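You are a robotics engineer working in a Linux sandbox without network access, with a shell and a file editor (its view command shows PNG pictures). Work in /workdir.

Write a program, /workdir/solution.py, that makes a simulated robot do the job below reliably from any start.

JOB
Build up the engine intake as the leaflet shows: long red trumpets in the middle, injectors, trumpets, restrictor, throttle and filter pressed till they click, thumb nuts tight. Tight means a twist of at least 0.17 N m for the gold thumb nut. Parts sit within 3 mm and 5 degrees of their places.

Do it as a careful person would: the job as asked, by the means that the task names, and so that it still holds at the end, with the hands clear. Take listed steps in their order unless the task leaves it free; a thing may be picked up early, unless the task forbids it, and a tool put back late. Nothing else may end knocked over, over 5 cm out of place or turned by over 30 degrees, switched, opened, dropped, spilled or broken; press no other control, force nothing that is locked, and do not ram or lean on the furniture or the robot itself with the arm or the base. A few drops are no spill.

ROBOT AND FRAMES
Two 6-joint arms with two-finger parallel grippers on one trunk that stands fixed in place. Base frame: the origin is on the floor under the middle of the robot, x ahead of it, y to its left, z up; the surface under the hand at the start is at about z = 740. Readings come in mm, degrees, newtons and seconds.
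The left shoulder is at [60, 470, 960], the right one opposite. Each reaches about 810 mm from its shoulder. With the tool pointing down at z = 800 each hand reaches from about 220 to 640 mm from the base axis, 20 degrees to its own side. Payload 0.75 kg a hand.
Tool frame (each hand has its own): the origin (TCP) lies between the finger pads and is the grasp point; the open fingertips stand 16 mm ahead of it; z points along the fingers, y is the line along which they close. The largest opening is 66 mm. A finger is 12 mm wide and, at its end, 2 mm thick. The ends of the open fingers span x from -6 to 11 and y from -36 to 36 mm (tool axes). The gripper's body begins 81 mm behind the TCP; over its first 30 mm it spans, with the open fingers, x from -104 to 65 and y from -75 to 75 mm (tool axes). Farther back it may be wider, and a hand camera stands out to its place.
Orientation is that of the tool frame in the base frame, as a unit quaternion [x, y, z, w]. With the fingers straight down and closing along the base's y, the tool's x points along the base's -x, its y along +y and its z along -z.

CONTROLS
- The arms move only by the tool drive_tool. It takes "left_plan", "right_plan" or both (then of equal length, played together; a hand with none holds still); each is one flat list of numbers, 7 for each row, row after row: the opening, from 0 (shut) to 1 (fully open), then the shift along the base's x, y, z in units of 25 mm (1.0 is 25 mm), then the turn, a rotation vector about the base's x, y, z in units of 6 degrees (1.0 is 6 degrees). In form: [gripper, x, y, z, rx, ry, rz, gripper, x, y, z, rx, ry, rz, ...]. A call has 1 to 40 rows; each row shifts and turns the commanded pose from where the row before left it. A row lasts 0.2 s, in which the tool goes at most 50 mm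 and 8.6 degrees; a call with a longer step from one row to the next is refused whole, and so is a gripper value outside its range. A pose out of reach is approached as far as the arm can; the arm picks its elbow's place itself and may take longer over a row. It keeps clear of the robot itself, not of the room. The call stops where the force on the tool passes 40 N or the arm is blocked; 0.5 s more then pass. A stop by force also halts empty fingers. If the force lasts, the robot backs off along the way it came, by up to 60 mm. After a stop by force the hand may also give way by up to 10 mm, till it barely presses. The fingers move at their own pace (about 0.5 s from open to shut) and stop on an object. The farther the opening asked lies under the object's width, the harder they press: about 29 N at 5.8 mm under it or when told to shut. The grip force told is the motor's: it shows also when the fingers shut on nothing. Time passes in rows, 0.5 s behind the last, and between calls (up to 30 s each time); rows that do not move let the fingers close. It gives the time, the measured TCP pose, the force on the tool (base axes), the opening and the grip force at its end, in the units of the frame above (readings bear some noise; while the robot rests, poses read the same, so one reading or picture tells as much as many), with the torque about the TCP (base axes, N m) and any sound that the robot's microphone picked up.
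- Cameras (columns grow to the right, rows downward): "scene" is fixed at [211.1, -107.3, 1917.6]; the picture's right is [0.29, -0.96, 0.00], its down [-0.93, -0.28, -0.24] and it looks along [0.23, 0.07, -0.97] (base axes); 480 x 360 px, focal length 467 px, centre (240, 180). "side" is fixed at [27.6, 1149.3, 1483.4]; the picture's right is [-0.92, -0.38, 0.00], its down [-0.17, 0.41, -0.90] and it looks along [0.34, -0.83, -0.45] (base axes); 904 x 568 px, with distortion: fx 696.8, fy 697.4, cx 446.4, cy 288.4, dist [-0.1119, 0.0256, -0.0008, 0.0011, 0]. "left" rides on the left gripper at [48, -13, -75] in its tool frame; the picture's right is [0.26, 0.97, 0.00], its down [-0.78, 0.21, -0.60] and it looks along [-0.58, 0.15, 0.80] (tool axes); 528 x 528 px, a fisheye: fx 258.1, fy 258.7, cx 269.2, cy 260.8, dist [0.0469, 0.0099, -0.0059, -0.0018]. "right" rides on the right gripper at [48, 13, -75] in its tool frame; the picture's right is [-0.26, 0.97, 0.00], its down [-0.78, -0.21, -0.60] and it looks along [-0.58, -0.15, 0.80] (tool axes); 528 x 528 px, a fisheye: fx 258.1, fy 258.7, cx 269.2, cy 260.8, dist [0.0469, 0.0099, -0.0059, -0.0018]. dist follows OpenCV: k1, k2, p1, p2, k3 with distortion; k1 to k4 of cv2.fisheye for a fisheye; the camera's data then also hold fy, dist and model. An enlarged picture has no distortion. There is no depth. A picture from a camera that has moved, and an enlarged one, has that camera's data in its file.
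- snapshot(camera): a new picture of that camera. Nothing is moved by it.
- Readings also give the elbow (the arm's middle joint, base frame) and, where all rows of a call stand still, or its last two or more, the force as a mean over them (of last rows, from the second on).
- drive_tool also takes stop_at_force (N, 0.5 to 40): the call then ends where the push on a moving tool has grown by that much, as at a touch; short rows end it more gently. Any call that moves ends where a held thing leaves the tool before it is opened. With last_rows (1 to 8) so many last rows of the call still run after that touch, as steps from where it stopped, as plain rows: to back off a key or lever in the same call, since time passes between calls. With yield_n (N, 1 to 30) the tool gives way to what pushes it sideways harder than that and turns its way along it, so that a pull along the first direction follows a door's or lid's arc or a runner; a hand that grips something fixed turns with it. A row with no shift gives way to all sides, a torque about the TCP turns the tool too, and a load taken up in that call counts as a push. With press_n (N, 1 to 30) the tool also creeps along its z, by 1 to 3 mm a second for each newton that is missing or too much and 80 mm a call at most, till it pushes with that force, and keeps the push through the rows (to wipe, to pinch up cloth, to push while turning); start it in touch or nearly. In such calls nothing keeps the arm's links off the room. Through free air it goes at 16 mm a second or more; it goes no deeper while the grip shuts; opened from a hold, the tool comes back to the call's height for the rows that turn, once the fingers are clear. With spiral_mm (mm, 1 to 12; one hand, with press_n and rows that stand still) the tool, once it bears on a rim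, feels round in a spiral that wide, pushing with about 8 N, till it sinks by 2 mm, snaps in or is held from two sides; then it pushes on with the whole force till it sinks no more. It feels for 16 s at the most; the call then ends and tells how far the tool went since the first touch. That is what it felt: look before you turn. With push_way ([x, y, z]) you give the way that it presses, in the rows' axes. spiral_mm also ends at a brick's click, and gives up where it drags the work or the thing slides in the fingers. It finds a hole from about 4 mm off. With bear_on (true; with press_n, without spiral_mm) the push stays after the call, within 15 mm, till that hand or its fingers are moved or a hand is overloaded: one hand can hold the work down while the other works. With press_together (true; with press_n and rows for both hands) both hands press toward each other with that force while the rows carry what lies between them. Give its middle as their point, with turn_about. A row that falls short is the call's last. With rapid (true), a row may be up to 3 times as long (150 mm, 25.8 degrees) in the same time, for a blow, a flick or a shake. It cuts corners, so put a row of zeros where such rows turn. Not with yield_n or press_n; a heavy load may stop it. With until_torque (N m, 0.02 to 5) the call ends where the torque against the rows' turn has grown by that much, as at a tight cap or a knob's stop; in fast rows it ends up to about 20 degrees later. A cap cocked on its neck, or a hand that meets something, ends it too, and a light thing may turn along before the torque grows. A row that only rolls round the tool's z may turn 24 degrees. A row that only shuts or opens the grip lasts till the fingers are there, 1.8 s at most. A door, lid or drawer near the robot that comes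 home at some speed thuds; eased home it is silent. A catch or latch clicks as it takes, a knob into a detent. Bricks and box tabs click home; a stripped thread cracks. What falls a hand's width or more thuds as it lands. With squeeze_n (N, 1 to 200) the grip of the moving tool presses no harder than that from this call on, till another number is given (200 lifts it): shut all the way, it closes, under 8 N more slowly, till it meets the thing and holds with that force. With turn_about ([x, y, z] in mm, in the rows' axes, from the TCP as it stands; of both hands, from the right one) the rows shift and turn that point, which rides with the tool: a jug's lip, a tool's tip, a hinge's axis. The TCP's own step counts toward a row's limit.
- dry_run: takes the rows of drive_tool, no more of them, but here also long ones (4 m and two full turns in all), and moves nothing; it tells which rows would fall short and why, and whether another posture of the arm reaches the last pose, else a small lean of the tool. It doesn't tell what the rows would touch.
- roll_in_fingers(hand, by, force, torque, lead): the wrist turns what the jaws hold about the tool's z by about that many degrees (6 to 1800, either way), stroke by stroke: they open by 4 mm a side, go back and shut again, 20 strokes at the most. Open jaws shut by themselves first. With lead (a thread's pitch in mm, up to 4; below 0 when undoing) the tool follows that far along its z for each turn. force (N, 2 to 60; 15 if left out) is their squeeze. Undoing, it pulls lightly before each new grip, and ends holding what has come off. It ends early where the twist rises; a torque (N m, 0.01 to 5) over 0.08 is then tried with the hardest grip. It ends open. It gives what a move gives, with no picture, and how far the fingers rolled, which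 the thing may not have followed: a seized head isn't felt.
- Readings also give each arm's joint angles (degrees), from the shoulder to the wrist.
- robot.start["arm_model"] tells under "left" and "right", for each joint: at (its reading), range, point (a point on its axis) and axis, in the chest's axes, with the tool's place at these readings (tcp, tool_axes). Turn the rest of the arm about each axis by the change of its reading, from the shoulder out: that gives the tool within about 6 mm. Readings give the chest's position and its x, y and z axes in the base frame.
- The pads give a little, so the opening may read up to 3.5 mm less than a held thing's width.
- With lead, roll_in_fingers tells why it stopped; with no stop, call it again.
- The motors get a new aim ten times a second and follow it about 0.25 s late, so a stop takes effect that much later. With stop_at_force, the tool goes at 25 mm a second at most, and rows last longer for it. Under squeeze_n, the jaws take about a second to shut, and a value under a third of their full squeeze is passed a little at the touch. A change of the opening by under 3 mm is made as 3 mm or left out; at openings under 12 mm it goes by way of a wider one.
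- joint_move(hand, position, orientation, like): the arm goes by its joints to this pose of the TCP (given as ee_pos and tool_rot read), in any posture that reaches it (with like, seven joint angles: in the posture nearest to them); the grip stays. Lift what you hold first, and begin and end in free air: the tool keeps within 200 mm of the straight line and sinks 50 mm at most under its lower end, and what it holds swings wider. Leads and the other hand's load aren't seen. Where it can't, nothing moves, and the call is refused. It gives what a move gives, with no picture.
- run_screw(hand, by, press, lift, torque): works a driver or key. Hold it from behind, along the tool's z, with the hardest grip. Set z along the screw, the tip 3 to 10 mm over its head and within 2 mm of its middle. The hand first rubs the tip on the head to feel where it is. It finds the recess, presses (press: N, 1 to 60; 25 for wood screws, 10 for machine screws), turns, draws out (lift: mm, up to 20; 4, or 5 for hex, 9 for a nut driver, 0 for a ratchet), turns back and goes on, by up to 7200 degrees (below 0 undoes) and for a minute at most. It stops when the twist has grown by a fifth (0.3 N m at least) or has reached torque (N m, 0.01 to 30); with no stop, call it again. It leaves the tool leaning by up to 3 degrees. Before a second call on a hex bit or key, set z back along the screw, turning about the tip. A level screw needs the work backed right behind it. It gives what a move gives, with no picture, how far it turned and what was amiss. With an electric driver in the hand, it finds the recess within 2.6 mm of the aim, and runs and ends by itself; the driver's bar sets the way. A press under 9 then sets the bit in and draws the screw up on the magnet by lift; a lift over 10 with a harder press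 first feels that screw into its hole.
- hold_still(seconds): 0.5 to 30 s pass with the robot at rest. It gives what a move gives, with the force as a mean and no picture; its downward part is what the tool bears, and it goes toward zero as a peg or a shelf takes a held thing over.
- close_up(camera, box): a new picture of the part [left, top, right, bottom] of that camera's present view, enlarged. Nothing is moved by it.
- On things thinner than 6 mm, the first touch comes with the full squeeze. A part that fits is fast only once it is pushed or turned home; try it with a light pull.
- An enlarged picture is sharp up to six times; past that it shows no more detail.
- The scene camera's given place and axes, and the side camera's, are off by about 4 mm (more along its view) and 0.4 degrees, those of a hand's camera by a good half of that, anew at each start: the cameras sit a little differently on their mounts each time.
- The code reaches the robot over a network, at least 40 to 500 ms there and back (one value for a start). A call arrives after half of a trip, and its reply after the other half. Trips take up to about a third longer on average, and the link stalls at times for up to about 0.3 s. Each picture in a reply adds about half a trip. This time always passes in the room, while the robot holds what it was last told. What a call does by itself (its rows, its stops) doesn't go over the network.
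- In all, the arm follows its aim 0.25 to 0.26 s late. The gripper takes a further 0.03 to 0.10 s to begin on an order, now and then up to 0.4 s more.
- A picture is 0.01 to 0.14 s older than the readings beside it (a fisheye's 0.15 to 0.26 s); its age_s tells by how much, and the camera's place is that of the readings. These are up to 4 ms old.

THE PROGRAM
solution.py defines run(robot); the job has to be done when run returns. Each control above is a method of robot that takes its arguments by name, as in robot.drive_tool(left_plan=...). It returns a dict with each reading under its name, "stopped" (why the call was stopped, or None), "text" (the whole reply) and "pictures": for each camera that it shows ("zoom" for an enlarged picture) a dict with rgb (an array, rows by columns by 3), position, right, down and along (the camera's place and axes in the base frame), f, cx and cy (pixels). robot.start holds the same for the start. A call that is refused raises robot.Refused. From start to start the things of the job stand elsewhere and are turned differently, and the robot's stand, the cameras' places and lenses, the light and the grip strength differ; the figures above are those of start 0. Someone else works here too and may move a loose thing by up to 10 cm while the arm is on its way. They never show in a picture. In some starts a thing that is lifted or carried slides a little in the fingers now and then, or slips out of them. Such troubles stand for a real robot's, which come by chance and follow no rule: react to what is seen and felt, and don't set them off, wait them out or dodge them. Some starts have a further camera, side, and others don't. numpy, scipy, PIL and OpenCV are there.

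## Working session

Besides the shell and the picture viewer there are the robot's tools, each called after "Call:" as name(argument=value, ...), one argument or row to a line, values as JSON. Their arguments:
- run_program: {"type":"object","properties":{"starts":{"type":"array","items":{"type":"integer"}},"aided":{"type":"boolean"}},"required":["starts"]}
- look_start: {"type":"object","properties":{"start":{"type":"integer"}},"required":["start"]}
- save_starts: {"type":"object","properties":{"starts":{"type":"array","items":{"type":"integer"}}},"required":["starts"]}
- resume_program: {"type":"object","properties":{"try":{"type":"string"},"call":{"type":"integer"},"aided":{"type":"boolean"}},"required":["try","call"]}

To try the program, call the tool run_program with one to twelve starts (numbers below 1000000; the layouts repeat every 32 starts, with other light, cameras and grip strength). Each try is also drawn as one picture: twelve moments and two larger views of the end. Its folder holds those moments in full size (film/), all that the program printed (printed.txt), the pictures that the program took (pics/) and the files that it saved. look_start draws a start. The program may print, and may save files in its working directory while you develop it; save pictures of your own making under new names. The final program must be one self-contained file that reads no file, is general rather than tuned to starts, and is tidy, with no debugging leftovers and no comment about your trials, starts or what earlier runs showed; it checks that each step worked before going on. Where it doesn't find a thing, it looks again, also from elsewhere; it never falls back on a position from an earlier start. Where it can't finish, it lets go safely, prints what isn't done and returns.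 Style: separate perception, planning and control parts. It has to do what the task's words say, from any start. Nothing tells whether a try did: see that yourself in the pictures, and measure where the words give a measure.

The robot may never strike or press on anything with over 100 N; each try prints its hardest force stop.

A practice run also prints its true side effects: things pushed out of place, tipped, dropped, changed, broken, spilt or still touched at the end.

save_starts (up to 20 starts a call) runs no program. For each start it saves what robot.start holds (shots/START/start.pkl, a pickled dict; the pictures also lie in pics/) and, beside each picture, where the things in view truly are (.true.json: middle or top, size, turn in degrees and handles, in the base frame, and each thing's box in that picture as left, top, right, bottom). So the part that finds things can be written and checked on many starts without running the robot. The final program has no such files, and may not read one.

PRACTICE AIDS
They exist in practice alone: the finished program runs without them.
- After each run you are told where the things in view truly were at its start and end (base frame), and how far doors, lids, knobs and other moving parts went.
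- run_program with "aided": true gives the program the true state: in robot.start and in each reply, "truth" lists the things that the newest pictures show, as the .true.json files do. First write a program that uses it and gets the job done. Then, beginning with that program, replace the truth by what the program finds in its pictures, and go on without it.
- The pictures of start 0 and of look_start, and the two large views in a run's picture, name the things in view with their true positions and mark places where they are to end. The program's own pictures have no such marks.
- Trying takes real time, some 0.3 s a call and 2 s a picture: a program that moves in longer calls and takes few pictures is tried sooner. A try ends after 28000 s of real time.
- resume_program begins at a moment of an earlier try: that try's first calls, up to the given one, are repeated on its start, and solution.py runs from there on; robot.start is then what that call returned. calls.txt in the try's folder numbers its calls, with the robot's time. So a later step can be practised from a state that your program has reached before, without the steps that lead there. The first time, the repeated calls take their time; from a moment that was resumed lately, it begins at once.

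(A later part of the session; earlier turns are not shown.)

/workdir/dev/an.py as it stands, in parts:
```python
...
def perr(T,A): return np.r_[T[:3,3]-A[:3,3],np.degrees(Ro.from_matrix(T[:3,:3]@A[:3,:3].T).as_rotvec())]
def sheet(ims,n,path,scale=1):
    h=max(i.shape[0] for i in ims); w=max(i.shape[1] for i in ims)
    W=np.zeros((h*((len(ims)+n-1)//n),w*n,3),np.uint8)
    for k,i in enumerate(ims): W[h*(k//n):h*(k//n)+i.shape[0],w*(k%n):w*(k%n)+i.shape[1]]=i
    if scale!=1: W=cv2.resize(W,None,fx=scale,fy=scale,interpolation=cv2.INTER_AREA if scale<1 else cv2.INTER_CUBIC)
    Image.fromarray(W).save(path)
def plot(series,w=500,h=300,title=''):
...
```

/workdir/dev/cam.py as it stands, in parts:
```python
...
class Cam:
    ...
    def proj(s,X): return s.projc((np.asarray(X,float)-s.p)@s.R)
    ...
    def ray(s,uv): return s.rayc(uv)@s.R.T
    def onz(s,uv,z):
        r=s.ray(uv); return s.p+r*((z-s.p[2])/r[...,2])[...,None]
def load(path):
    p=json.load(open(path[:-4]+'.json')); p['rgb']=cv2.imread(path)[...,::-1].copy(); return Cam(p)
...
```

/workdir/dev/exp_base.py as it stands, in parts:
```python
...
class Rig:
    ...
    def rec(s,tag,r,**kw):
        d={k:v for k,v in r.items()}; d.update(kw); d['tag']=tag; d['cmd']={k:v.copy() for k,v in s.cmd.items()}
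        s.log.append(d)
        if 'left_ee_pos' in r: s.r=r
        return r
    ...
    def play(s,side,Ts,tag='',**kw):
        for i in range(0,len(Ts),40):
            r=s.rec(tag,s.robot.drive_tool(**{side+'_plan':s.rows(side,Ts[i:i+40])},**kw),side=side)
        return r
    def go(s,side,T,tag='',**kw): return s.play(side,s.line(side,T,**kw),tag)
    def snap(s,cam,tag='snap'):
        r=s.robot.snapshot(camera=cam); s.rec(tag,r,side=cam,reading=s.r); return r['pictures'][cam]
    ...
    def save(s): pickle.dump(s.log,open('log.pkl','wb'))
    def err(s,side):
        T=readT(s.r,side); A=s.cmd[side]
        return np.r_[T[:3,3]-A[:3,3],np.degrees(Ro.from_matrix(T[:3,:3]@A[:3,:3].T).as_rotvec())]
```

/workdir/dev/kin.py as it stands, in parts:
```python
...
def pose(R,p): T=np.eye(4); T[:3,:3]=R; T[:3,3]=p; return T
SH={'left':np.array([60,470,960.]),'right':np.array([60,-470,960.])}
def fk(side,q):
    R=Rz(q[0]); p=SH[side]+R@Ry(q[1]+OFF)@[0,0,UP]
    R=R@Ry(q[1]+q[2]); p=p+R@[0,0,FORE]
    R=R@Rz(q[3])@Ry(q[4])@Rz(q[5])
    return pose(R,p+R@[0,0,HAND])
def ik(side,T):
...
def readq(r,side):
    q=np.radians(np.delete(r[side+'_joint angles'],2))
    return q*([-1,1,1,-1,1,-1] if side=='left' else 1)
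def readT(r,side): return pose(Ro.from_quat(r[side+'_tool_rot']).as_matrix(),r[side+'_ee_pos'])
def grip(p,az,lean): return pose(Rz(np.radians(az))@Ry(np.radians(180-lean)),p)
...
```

View /workdir/tmp/a.png

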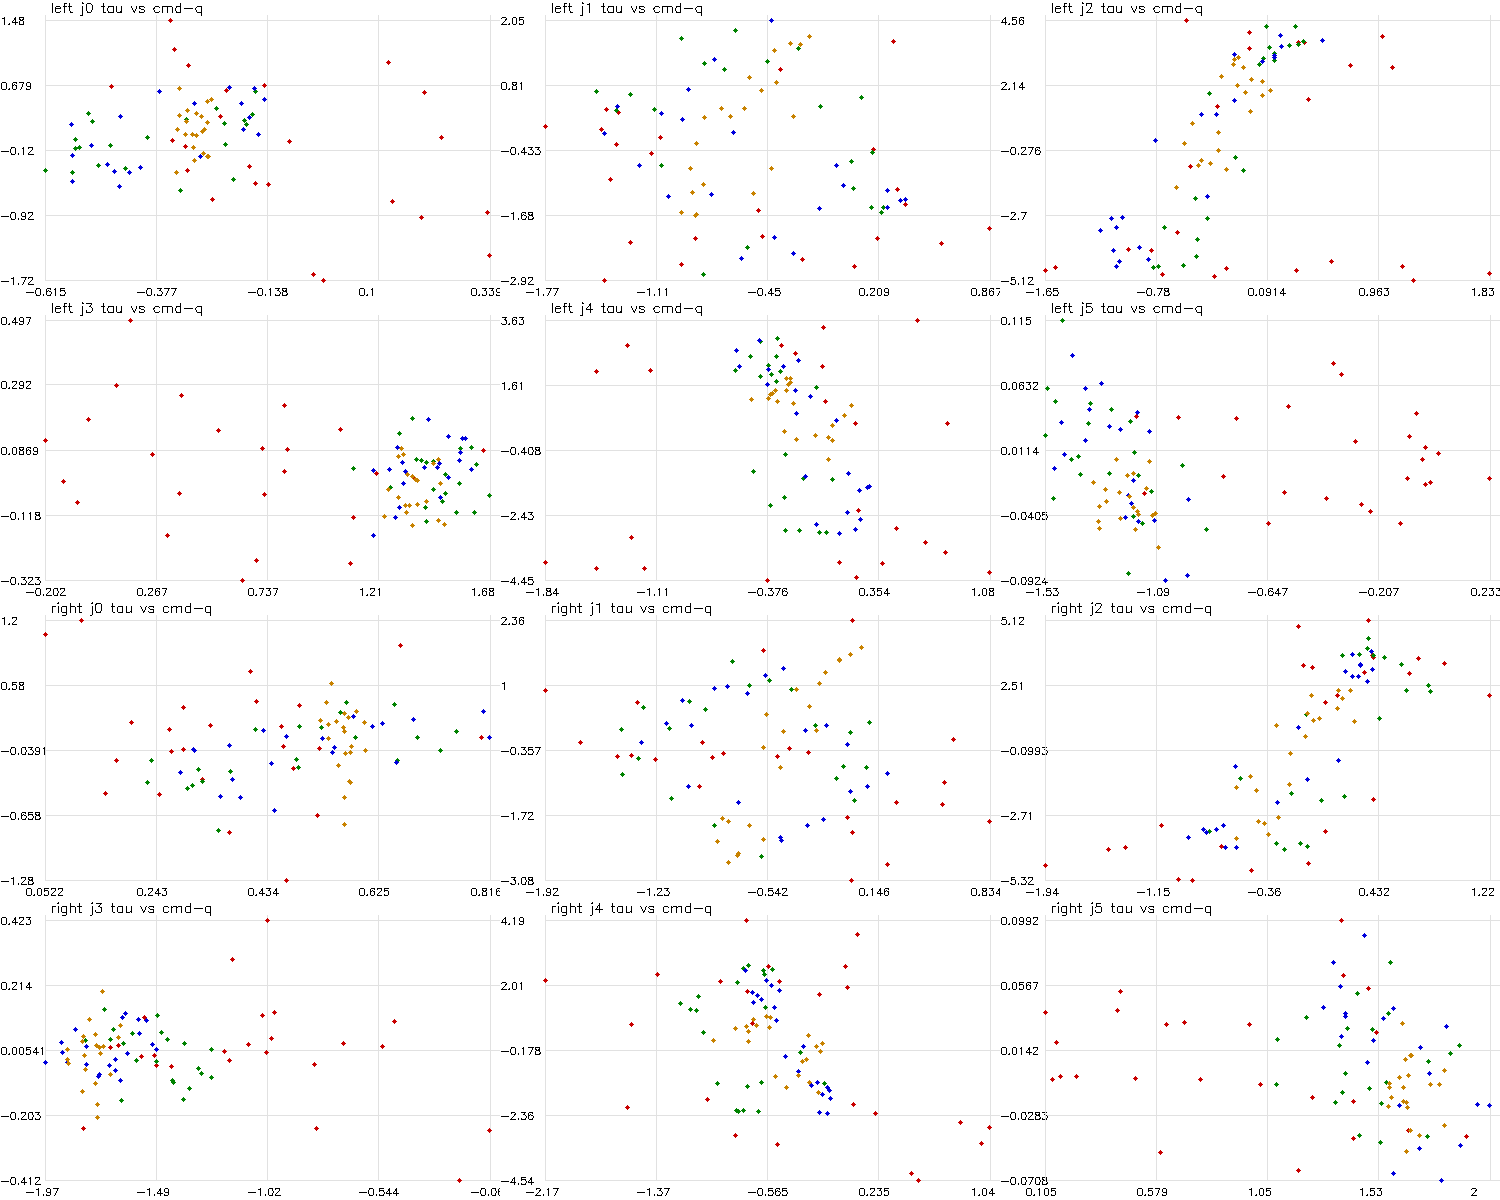

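```bash
cd /workdir; cat > dev/e2.py <<'E'
def run(robot):
    g=Rig(robot)
    try:
        g.rec('start',robot.start)
        g.go('right',grip([230,-400,1150],0,0))
        k='left'
        T0=grip([470,90,950],-40,25)
        g.cmd[k]=T0.copy()
        r=g.rec('jm',robot.joint_move(hand=k,position=T0[:3,3].tolist(),orientation=Ro.from_matrix(T0[:3,:3]).as_quat().tolist()),side=k)
        print(r['text'][:300], g.err(k))
        q0=ik(k,T0)
        for j,(amp,n) in enumerate([(0.8,8),(2.0,10),(2.0,10),(1.0,7),(1.0,7),(1.0,7)]):
            seq=np.r_[np.arange(1,n+1),np.arange(n-1,-n-1,-1),np.arange(-n+1,n//2),0]*amp/n
            for i,a in enumerate(seq):
                q=q0.copy(); q[j]+=np.radians(a); g.play(k,[fk(k,q)],'j%d'%j)
                if i%2==0: g.snap(k,'pic%d'%j)
    finally:
        g.save()
E
cat dev/cam.py dev/kin.py dev/exp_base.py dev/e2.py > solution.py
```

```text
(no output)
```

Call:
run_program(
  starts=[0],
)

```text
start 0: the program ran to its end; ended at 298 s after 333 calls; force stops 0; side effects: none; picture: runs/006_start0/film.png
truly, at the start (base frame, mm): rail pillar middle [574.0, 230.0, 763.0], turned -113.0 degrees; rail pillar middle [697.0, 183.0, 763.0], turned -118.0 degrees; fuel rail middle [296.0, -78.0, 749.0], turned -83.0 degrees; plenum cover middle [596.0, 344.0, 778.0], turned 1.0 degrees; fuel injector middle [383.0, 102.0, 773.0], turned -83.0 degrees; fuel injector middle [390.0, 48.0, 773.0], turned -83.0 degrees; fuel injector middle [396.0, -7.0, 773.0], turned -83.0 degrees; fuel injector middle [403.0, -61.0, 773.0], turned -83.0 degrees; gold thumb nut middle [328.0, 114.0, 746.0], turned -94.0 degrees; gold thumb nut middle [306.0, 165.0, 746.0], turned -103.0 degrees; short intake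 trumpet middle [344.0, -258.0, 758.0], turned -93.0 degrees; long intake trumpet middle [317.0, -342.0, 765.0], turned -124.0 degrees; long intake trumpet middle [492.0, -240.0, 765.0], turned -101.0 degrees; short intake trumpet middle [420.0, -395.0, 758.0], turned -108.0 degrees; gold thumb nut middle [524.0, 135.0, 746.0], turned -76.0 degrees; gold thumb nut middle [624.0, 174.0, 746.0], turned -63.0 degrees
truly, at the end (base frame, mm): rail pillar middle [574.0, 230.0, 763.0], turned -113.0 degrees; rail pillar middle [697.0, 183.0, 763.0], turned -118.0 degrees; fuel rail middle [296.0, -78.0, 749.0], turned -83.0 degrees; plenum cover middle [596.0, 344.0, 778.0], turned 1.0 degrees; fuel injector middle [383.0, 102.0, 773.0], turned -83.0 degrees; fuel injector middle [390.0, 48.0, 773.0], turned -83.0 degrees; fuel injector middle [396.0, -7.0, 773.0], turned -83.0 degrees; fuel injector middle [403.0, -61.0, 773.0], turned -83.0 degrees; gold thumb nut middle [328.0, 114.0, 746.0], turned -94.0 degrees; gold thumb nut middle [306.0, 165.0, 746.0], turned -103.0 degrees; short intake trumpet middle [344.0, -258.0, 758.0], turned -93.0 degrees; long intake trumpet middle [317.0, -342.0, 765.0], turned -124.0 degrees; long intake trumpet middle [492.0, -240.0, 765.0], turned -101.0 degrees; short intake trumpet middle [420.0, -395.0, 758.0], turned -108.0 degrees; gold thumb nut middle [524.0, 135.0, 746.0], turned -76.0 degrees; gold thumb nut middle [624.0, 174.0, 746.0], turned -63.0 degrees
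clock: 4.3
left_ee_pos: [468.6, 90.5, 945.8]
left_tool_rot: [0.333, 0.92, -0.071, 0.195]
left_force: [0.3, 0.4, 4.5]
left_moment: [0.06, 0.23, 0.04]
left_opening: 66.0
left_grip_force: 0.0
left_joint angles: [43.4, 26.2, 0.0, 78.2, -1.8, 51.7, 4.4]
left_elbow: [195.2, 342.1, 1203.0]
right_ee_pos: [2 [-1.4         0.5        -4.2         0.63961922  0.83364992  0.19412942]
```

```bash
cd /workdir; python3 - <<'E'
import sys; sys.path.insert(0,'dev')
from an import *
L=pickle.load(open('runs/006_start0/log.pkl','rb'))
k='left'; ims=[]
q0=ik(k,grip([470,90,950],-40,25)); print(np.degrees(q0))
for j in range(6):
    D=[d for d in L if d['tag']=='j%d'%j]
    c=np.degrees([ik(k,d['cmd'][k])-q0 for d in D]); m=np.degrees([ik(k,readT(d,k))-q0 for d in D]); r=np.degrees([readq(d,k)-q0 for d in D])
    ims.append(plot([(c[:,j],m[:,j],1),(c[:,j],r[:,j],1)],title=f'j{j} meas vs cmd'))
    print(j,'others range',r.min(0),r.max(0))
sheet(ims,3,'tmp/a.png')
E
```

```text
[-43.33  25.64  78.55   1.81  50.87  -4.16]
0 others range [-0.67  0.56 -0.25 -0.31  0.03 -0.24] [0.73 0.96 0.35 0.29 0.63 0.66]
1 others range [ 0.03 -0.14 -0.05 -0.31 -0.27 -0.44] [0.03 2.66 0.45 0.29 0.63 0.46]
2 others range [ 0.03  1.06 -1.25 -0.31 -0.17  0.06] [ 0.03  1.16  2.05 -0.01  0.53  0.36]
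3 others range [-0.07  1.06  0.15 -1.01  0.13 -0.04] [0.03 1.06 0.35 0.89 0.53 0.26]
4 others range [-0.07  1.06  0.05 -0.21 -0.77  0.16] [0.03 1.16 0.25 0.19 1.23 0.46]
5 others range [-0.07  1.06  0.15 -0.21  0.03 -0.64] [0.03 1.06 0.35 0.09 0.53 0.86]
```

View /workdir/tmp/a.png

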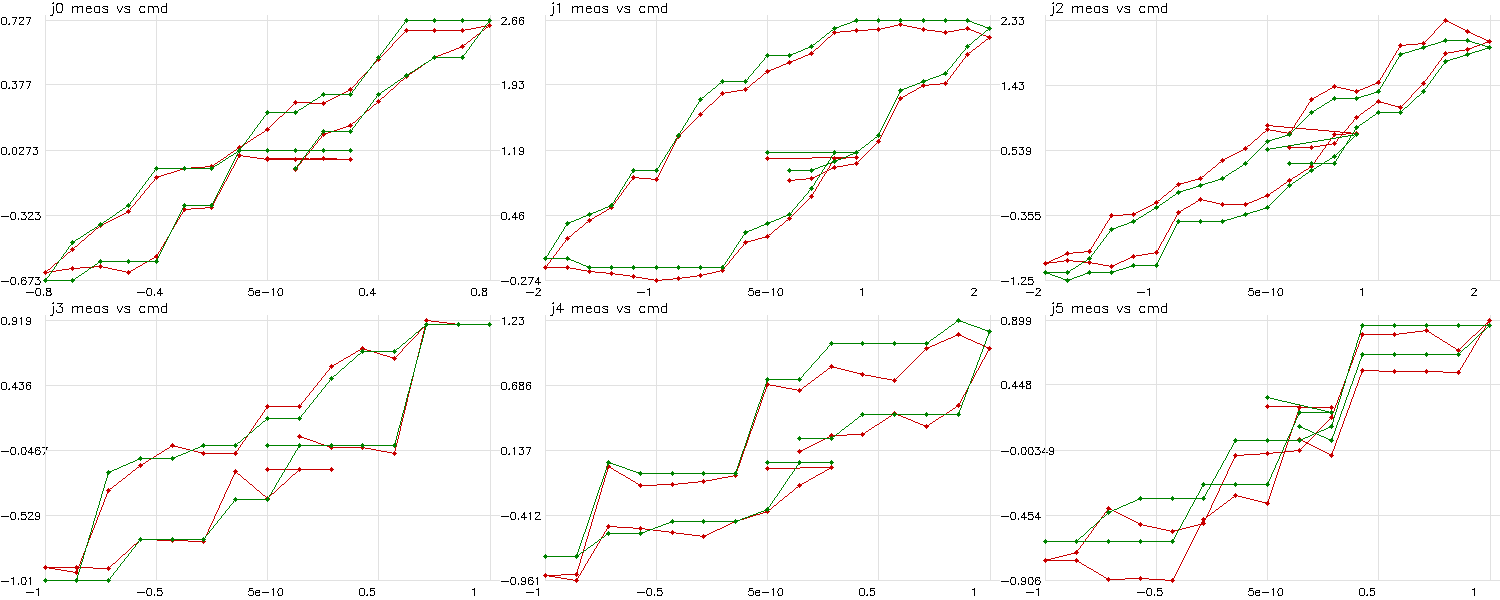

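```bash
cd /workdir; python3 - <<'E'
import sys; sys.path.insert(0,'dev')
from an import *
L=pickle.load(open('runs/005_start0/log.pkl','rb'))
for k in SH:
    X=[];Y=[]
    for d in L:
        if d['tag']=='cal' and d['side']==k:
            c=Cam(d['pictures'][k]); T=readT(d['reading'],k); C=np.linalg.inv(T)@pose(c.R,c.p)
            F=fk(k,readq(d['reading'],k)); C2=np.linalg.inv(F)@pose(c.R,c.p)
            X.append(np.r_[C[:3,3],np.degrees(Ro.from_matrix(C[:3,:3]).as_rotvec()),C2[:3,3],np.degrees(Ro.from_matrix(C2[:3,:3]).as_rotvec())]); Y.append(perr(F,T))
    print(np.mean(X,0),np.std(X,0)); print(np.mean(Y,0),np.std(Y,0))
print([ (k,v) for k,v in L[2].items() if k not in('pictures','reading','cmd')])
Z=[d for d in L if d['tag']=='zoom']
print([d['side'] for d in Z])
sheet([d['pictures']['zoom']['rgb'] for d in Z if d['side']=='side'],2,'tmp/a.png')
L=pickle.load(open('runs/006_start0/log.pkl','rb'))
for d in L:
    if d['tag']=='pic5': 
        c=Cam(d['pictures']['left']); print(d['reading']['left_ee_pos'],d['reading']['left_joint angles'],c.p)
E
```

```text
[ 47.61 -11.53 -75.4  -31.22 -23.92  72.43  47.7  -11.53 -75.63 -31.24 -23.94  72.37] [0.65 0.17 0.3  0.06 0.05 0.05 0.71 0.34 0.38 0.06 0.04 0.04]
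[ 0.17 -0.16 -0.23  0.03  0.01 -0.05] [0.29 0.25 0.39 0.06 0.05 0.06]
[ 47.7   12.76 -73.78 -25.76 -33.34 100.79  47.91  12.65 -74.09 -25.8  -33.4  100.82] [0.34 0.22 0.15 0.06 0.06 0.04 0.28 0.26 0.24 0.04 0.05 0.04]
[ 0.14  0.33 -0.29 -0.04  0.04  0.05] [0.33 0.25 0.33 0.06 0.05 0.05]
[('stopped', None), ('text', "clock: 5.4\nleft_ee_pos: [231.8, 398.5, 1152.6]\nleft_tool_rot: [0.002, 1.0, -0.003, -0.003]\nleft_force: [2.0, -0.7, -3.8]\nleft_moment: [0.01, -0.21, 0.08]\nleft_opening: 66.0\nleft_grip_force: 0.0\nleft_joint angles: [22.1, -29.4, 0.0, 99.6, 0.5, 110.0, 22.0]\nleft_elbow: [-29.0, 506.0, 1251.0]\nright_ee_pos: [231.5, -398.6, 1155.0]\nright_tool_rot: [0.003, 1.0, 0.005, -0.001]\nright_force: [5.1, 2.0, 3.4]\nright_moment: [0.05, -0.33, -0.05]\nright_opening: 66.0\nright_grip_force: 0.0\nright_joint angles: [21.9, -29.6, 0.0, 99.2, 0.7, 110.2, 22.4]\nright_elbow: [-29.0, -506.0, 1249.9]\nright joints allow a turn about the tool's z of: [150.0, -190.0]\nchest position: [-0.0, -0.0, 960.0]\nchest axes: [[1.0, 0.0, 0.0], [0.0, 1.0, 0.0], [0.0, 0.0, 1.0]]"), ('clock', 5.4), ('left_ee_pos', [231.8, 398.5, 1152.6]), ('left_tool_rot', [0.002, 1.0, -0.003, -0.003]), ('left_force', [2.0, -0.7, -3.8]), ('left_moment', [0.01, -0.21, 0.08]), ('left_opening', 66.0), ('left_grip_force', 0.0), ('left_joint angles', [22.1, -29.4, 0.0, 99.6, 0.5, 110.0, 22.0]), ('left_elbow', [-29.0, 506.0, 1251.0]), ('right_ee_pos', [231.5, -398.6, 1155.0]), ('right_tool_rot', [0.003, 1.0, 0.005, -0.001]), ('right_force', [5.1, 2.0, 3.4]), ('right_moment', [0.05, -0.33, -0.05]), ('right_opening', 66.0), ('right_grip_force', 0.0), ('right_joint angles', [21.9, -29.6, 0.0, 99.2, 0.7, 110.2, 22.4]), ('right_elbow', [-29.0, -506.0, 1249.9]), ("right joints allow a turn about the tool's z of", [150.0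, -190.0]), ('chest position', [-0.0, -0.0, 960.0]), ('chest axes', [[1.0, 0.0, 0.0], [0.0, 1.0, 0.0], [0.0, 0.0, 1.0]]), ('side', 'right'), ('tag', '')]
['scene', 'side', 'scene', 'side', 'side', 'side']
[468.5, 91.3, 937.8] [43.3, 26.7, 0.0, 78.8, -1.6, 50.9, 4.0] [404.8 130.2 987.9]
[467.9, 92.4, 937.6] [43.3, 26.7, 0.0, 78.8, -1.7, 51.3, 3.5] [404.9 131.2 988. ]
[468.8, 91.9, 937.8] [43.3, 26.7, 0.0, 78.8, -1.8, 51.0, 3.5] [405.  131.1 987.8]
[469.0, 92.1, 937.8] [43.3, 26.7, 0.0, 78.8, -1.9, 51.0, 3.3] [405.2 131.3 987.8]
[468.4, 91.4, 937.8] [43.3, 26.7, 0.0, 78.8, -1.7, 51.0, 3.3] [404.6 130.7 987.9]
[468.3, 91.2, 937.9] [43.3, 26.7, 0.0, 78.8, -1.7, 51.0, 3.3] [404.6 130.7 987.8]
[468.2, 92.1, 937.6] [43.4, 26.7, 0.0, 78.8, -1.9, 51.2, 4.1] [404.  130.6 988. ]
[468.1, 91.9, 937.8] [43.4, 26.7, 0.0, 78.8, -1.9, 51.2, 4.1] [404.  130.5 988. ]
[468.1, 91.9, 937.8] [43.4, 26.7, 0.0, 78.8, -1.9, 51.1, 4.5] [404.2 130.  987.9]
[468.1, 91.8, 938.0] [43.4, 26.7, 0.0, 78.7, -1.9, 51.2, 4.6] [403.9 129.9 988.1]
[468.2, 91.8, 938.1] [43.4, 26.7, 0.0, 78.7, -1.9, 51.2, 4.8] [404.  129.9 988.2]
[468.3, 91.7, 938.2] [43.4, 26.7, 0.0, 78.7, -1.9, 51.2, 4.8] [404.1 129.8 988.3]
[468.5, 91.5, 938.1] [43.4, 26.7, 0.0, 78.7, -1.9, 51.2, 4.8] [404.1 129.8 988.3]
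[467.3, 92.3, 936.6] [43.3, 26.7, 0.0, 78.9, -1.9, 51.3, 4.4] [403.6 130.7 987.3]
[468.0, 91.6, 937.3] [43.3, 26.7, 0.0, 78.8, -1.9, 51.1, 3.9] [404.7 130.5 987.5]
[468.0, 91.7, 937.2] [43.3, 26.7, 0.0, 78.8, -1.9, 51.1, 3.8] [404.7 130.5 987.4]
```

View /workdir/tmp/a.png

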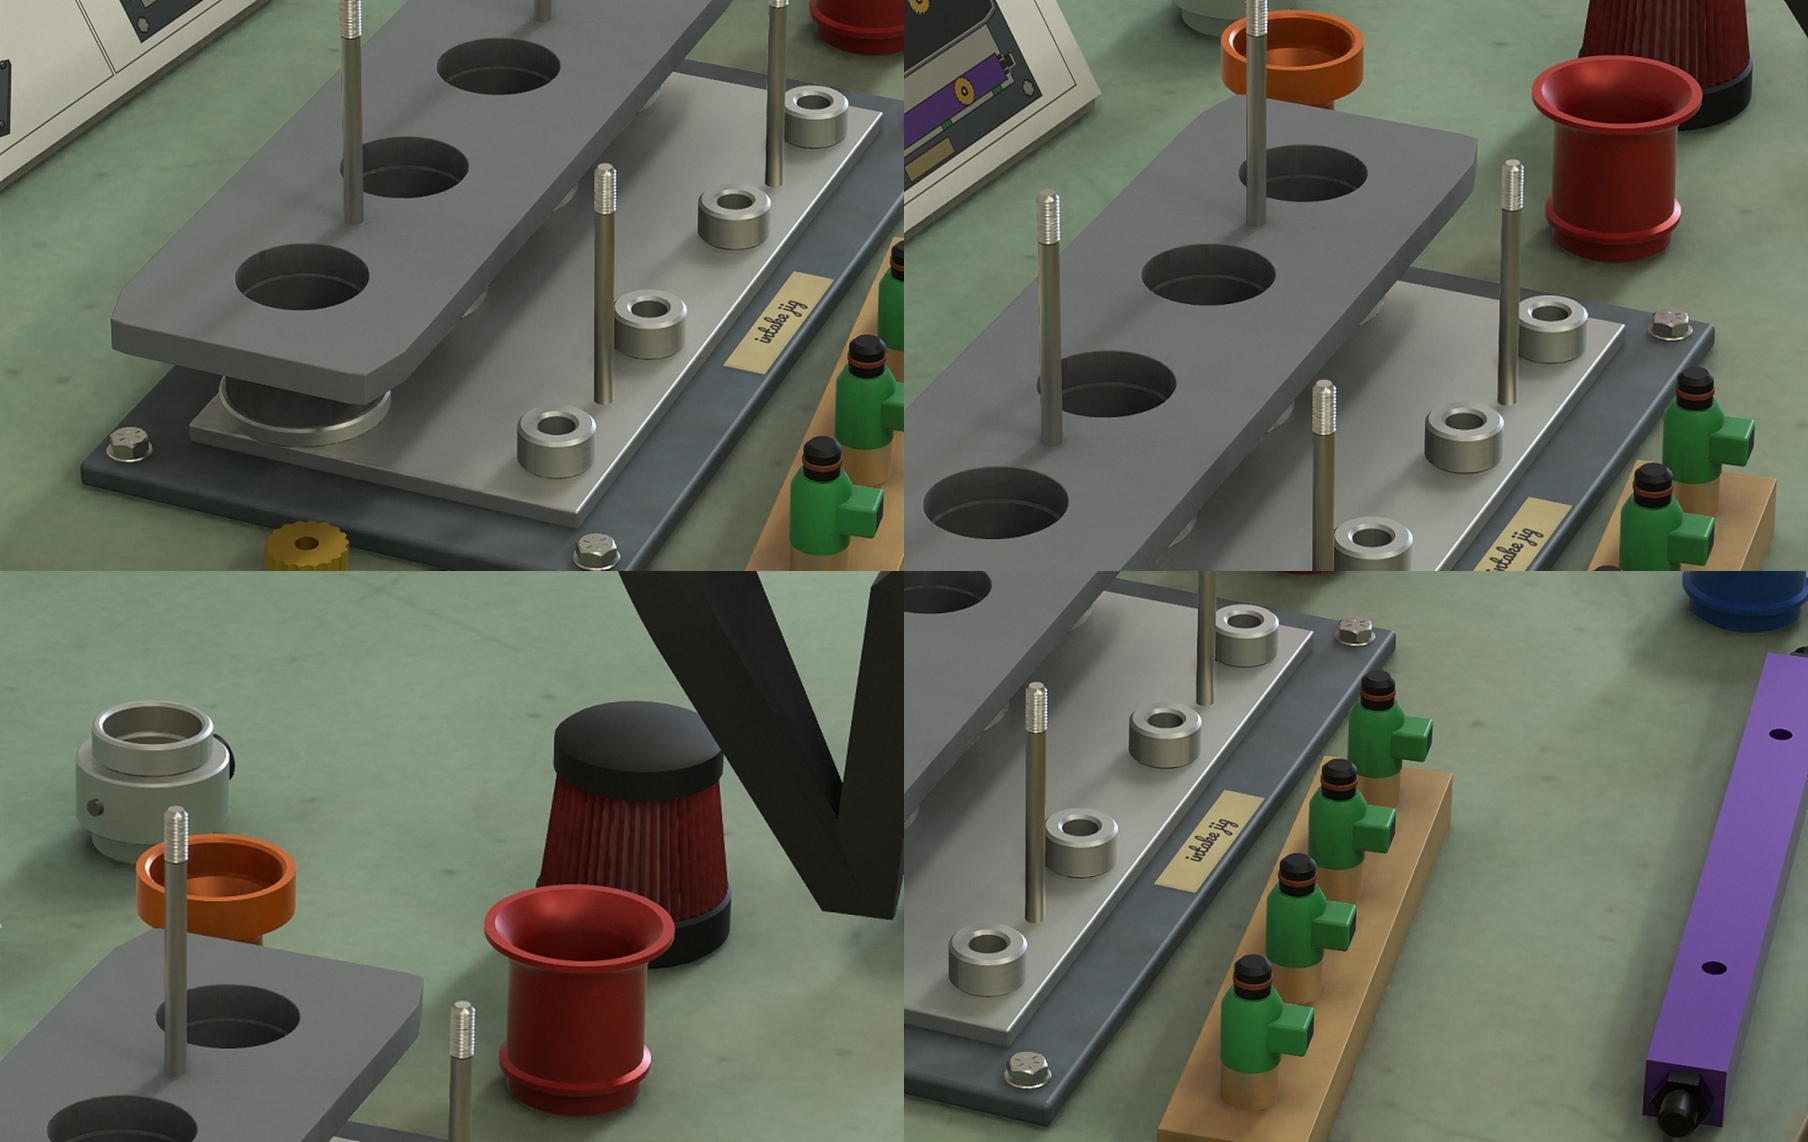

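```bash
cd /workdir; python3 - <<'E'
import sys; sys.path.insert(0,'dev')
from an import *
np.set_printoptions(precision=1)
o=pickle.load(open('runs/004_start0/zooms.pkl','rb'))
a=Cam(o[1][1]); O=np.array([562.3,-34.5,736.5])
f=lambda uv,z:a.onz(np.array(uv)/1.5,z)-O
print('plate',f([(109,52),(145,52),(64,185),(650,192),(681,212),(640,361),(605,360),(98,212)],791.3))
print('label',f([(255,398),(370,431),(364,455),(249,422)],742.5))
L=pickle.load(open('runs/005_start0/log.pkl','rb'))
Z=[Cam(d['pictures']['zoom']) for d in L if d['tag']=='zoom' and d['side']=='side']
b=Z[0]
print('rear base',b.onz([(81,466)],742.5)-O,'light',b.onz([(191,425),(577,513)],748.7)-O,'plate',b.onz([(112,320),(120,295),(365,376),(400,360)],791.3)-O)
def hz(c,uv,xy):
    r=c.ray(uv); t=((xy[0]-c.p[0])*r[0]+(xy[1]-c.p[1])*r[1])/(r[0]**2+r[1]**2); return c.p+t*r
print(hz(b,(365,404),b.onz((365,376),791.3))-O, hz(b,(81,483),b.onz((81,466),742.5))-O,hz(b,(577,527),b.onz((577,513),748.7))-O)
b=Z[1]
print('rack',b.onz([(1635-904,461),(1775-904,480)],752)-O)
b=Z[3]
print('rack',b.onz([(1323-904,758-571),(1451-904,774-571)],752)-O,hz(b,(1451-904,818-571),b.onz((1451-904,774-571),752))-O)
for i in range(4): Image.fromarray(Z[i].rgb).save(f'tmp/z{i}.png')
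# rectified side profile of a vertical thing
def profile(c,xy,z0,z1,R,s=8):
    d=np.array([xy[0]-c.p[0],xy[1]-c.p[1],0]); d/=np.linalg.norm(d); u=np.array([d[1],-d[0],0])
    U,V=np.meshgrid(np.arange(-R*s,R*s+1)/s,np.arange(z1*s,z0*s-1,-1)/s)
    uv=c.proj(np.array([xy[0],xy[1],0])+U[...,None]*u+V[...,None]*np.array([0,0,1.])).astype(np.float32)
    return cv2.remap(c.rgb,uv[...,0],uv[...,1],cv2.INTER_CUBIC)
E
```

```text
plate [[  37.6  147.3   54.8]
 [  42.7  130.1   54.8]
 [ -35.   147.3   54.8]
 [  44.1 -129.7   54.8]
 [  38.5 -146.9   54.8]
 [ -40.1 -146.8   54.8]
 [ -44.5 -130.5   54.8]
 [ -43.4  127.    54.8]]
label [[-100.5   30.2    6. ]
 [-100.2  -29.8    6. ]
 [-112.8  -30.4    6. ]
 [-113.1   29.5    6. ]]
rear base [[ 50.3 150.    6. ]] light [[ 26.7 127.1  12.2]
 [-93.2 127.7  12.2]] plate [[ 39.6 146.9  54.8]
 [ 44.  133.7  54.8]
 [-38.5 147.3  54.8]
 [-43.8 135.9  54.8]]
[-38.3 147.4  45.8] [ 50.6 150.1   0.3] [-93.2 127.7   7.6]
rack [[-124.9  -46.1   15.5]
 [-164.6  -50.9   15.5]]
rack [[-125.   -45.8   15.5]
 [-164.1  -51.4   15.5]] [-164.7  -51.5    0.1]
```

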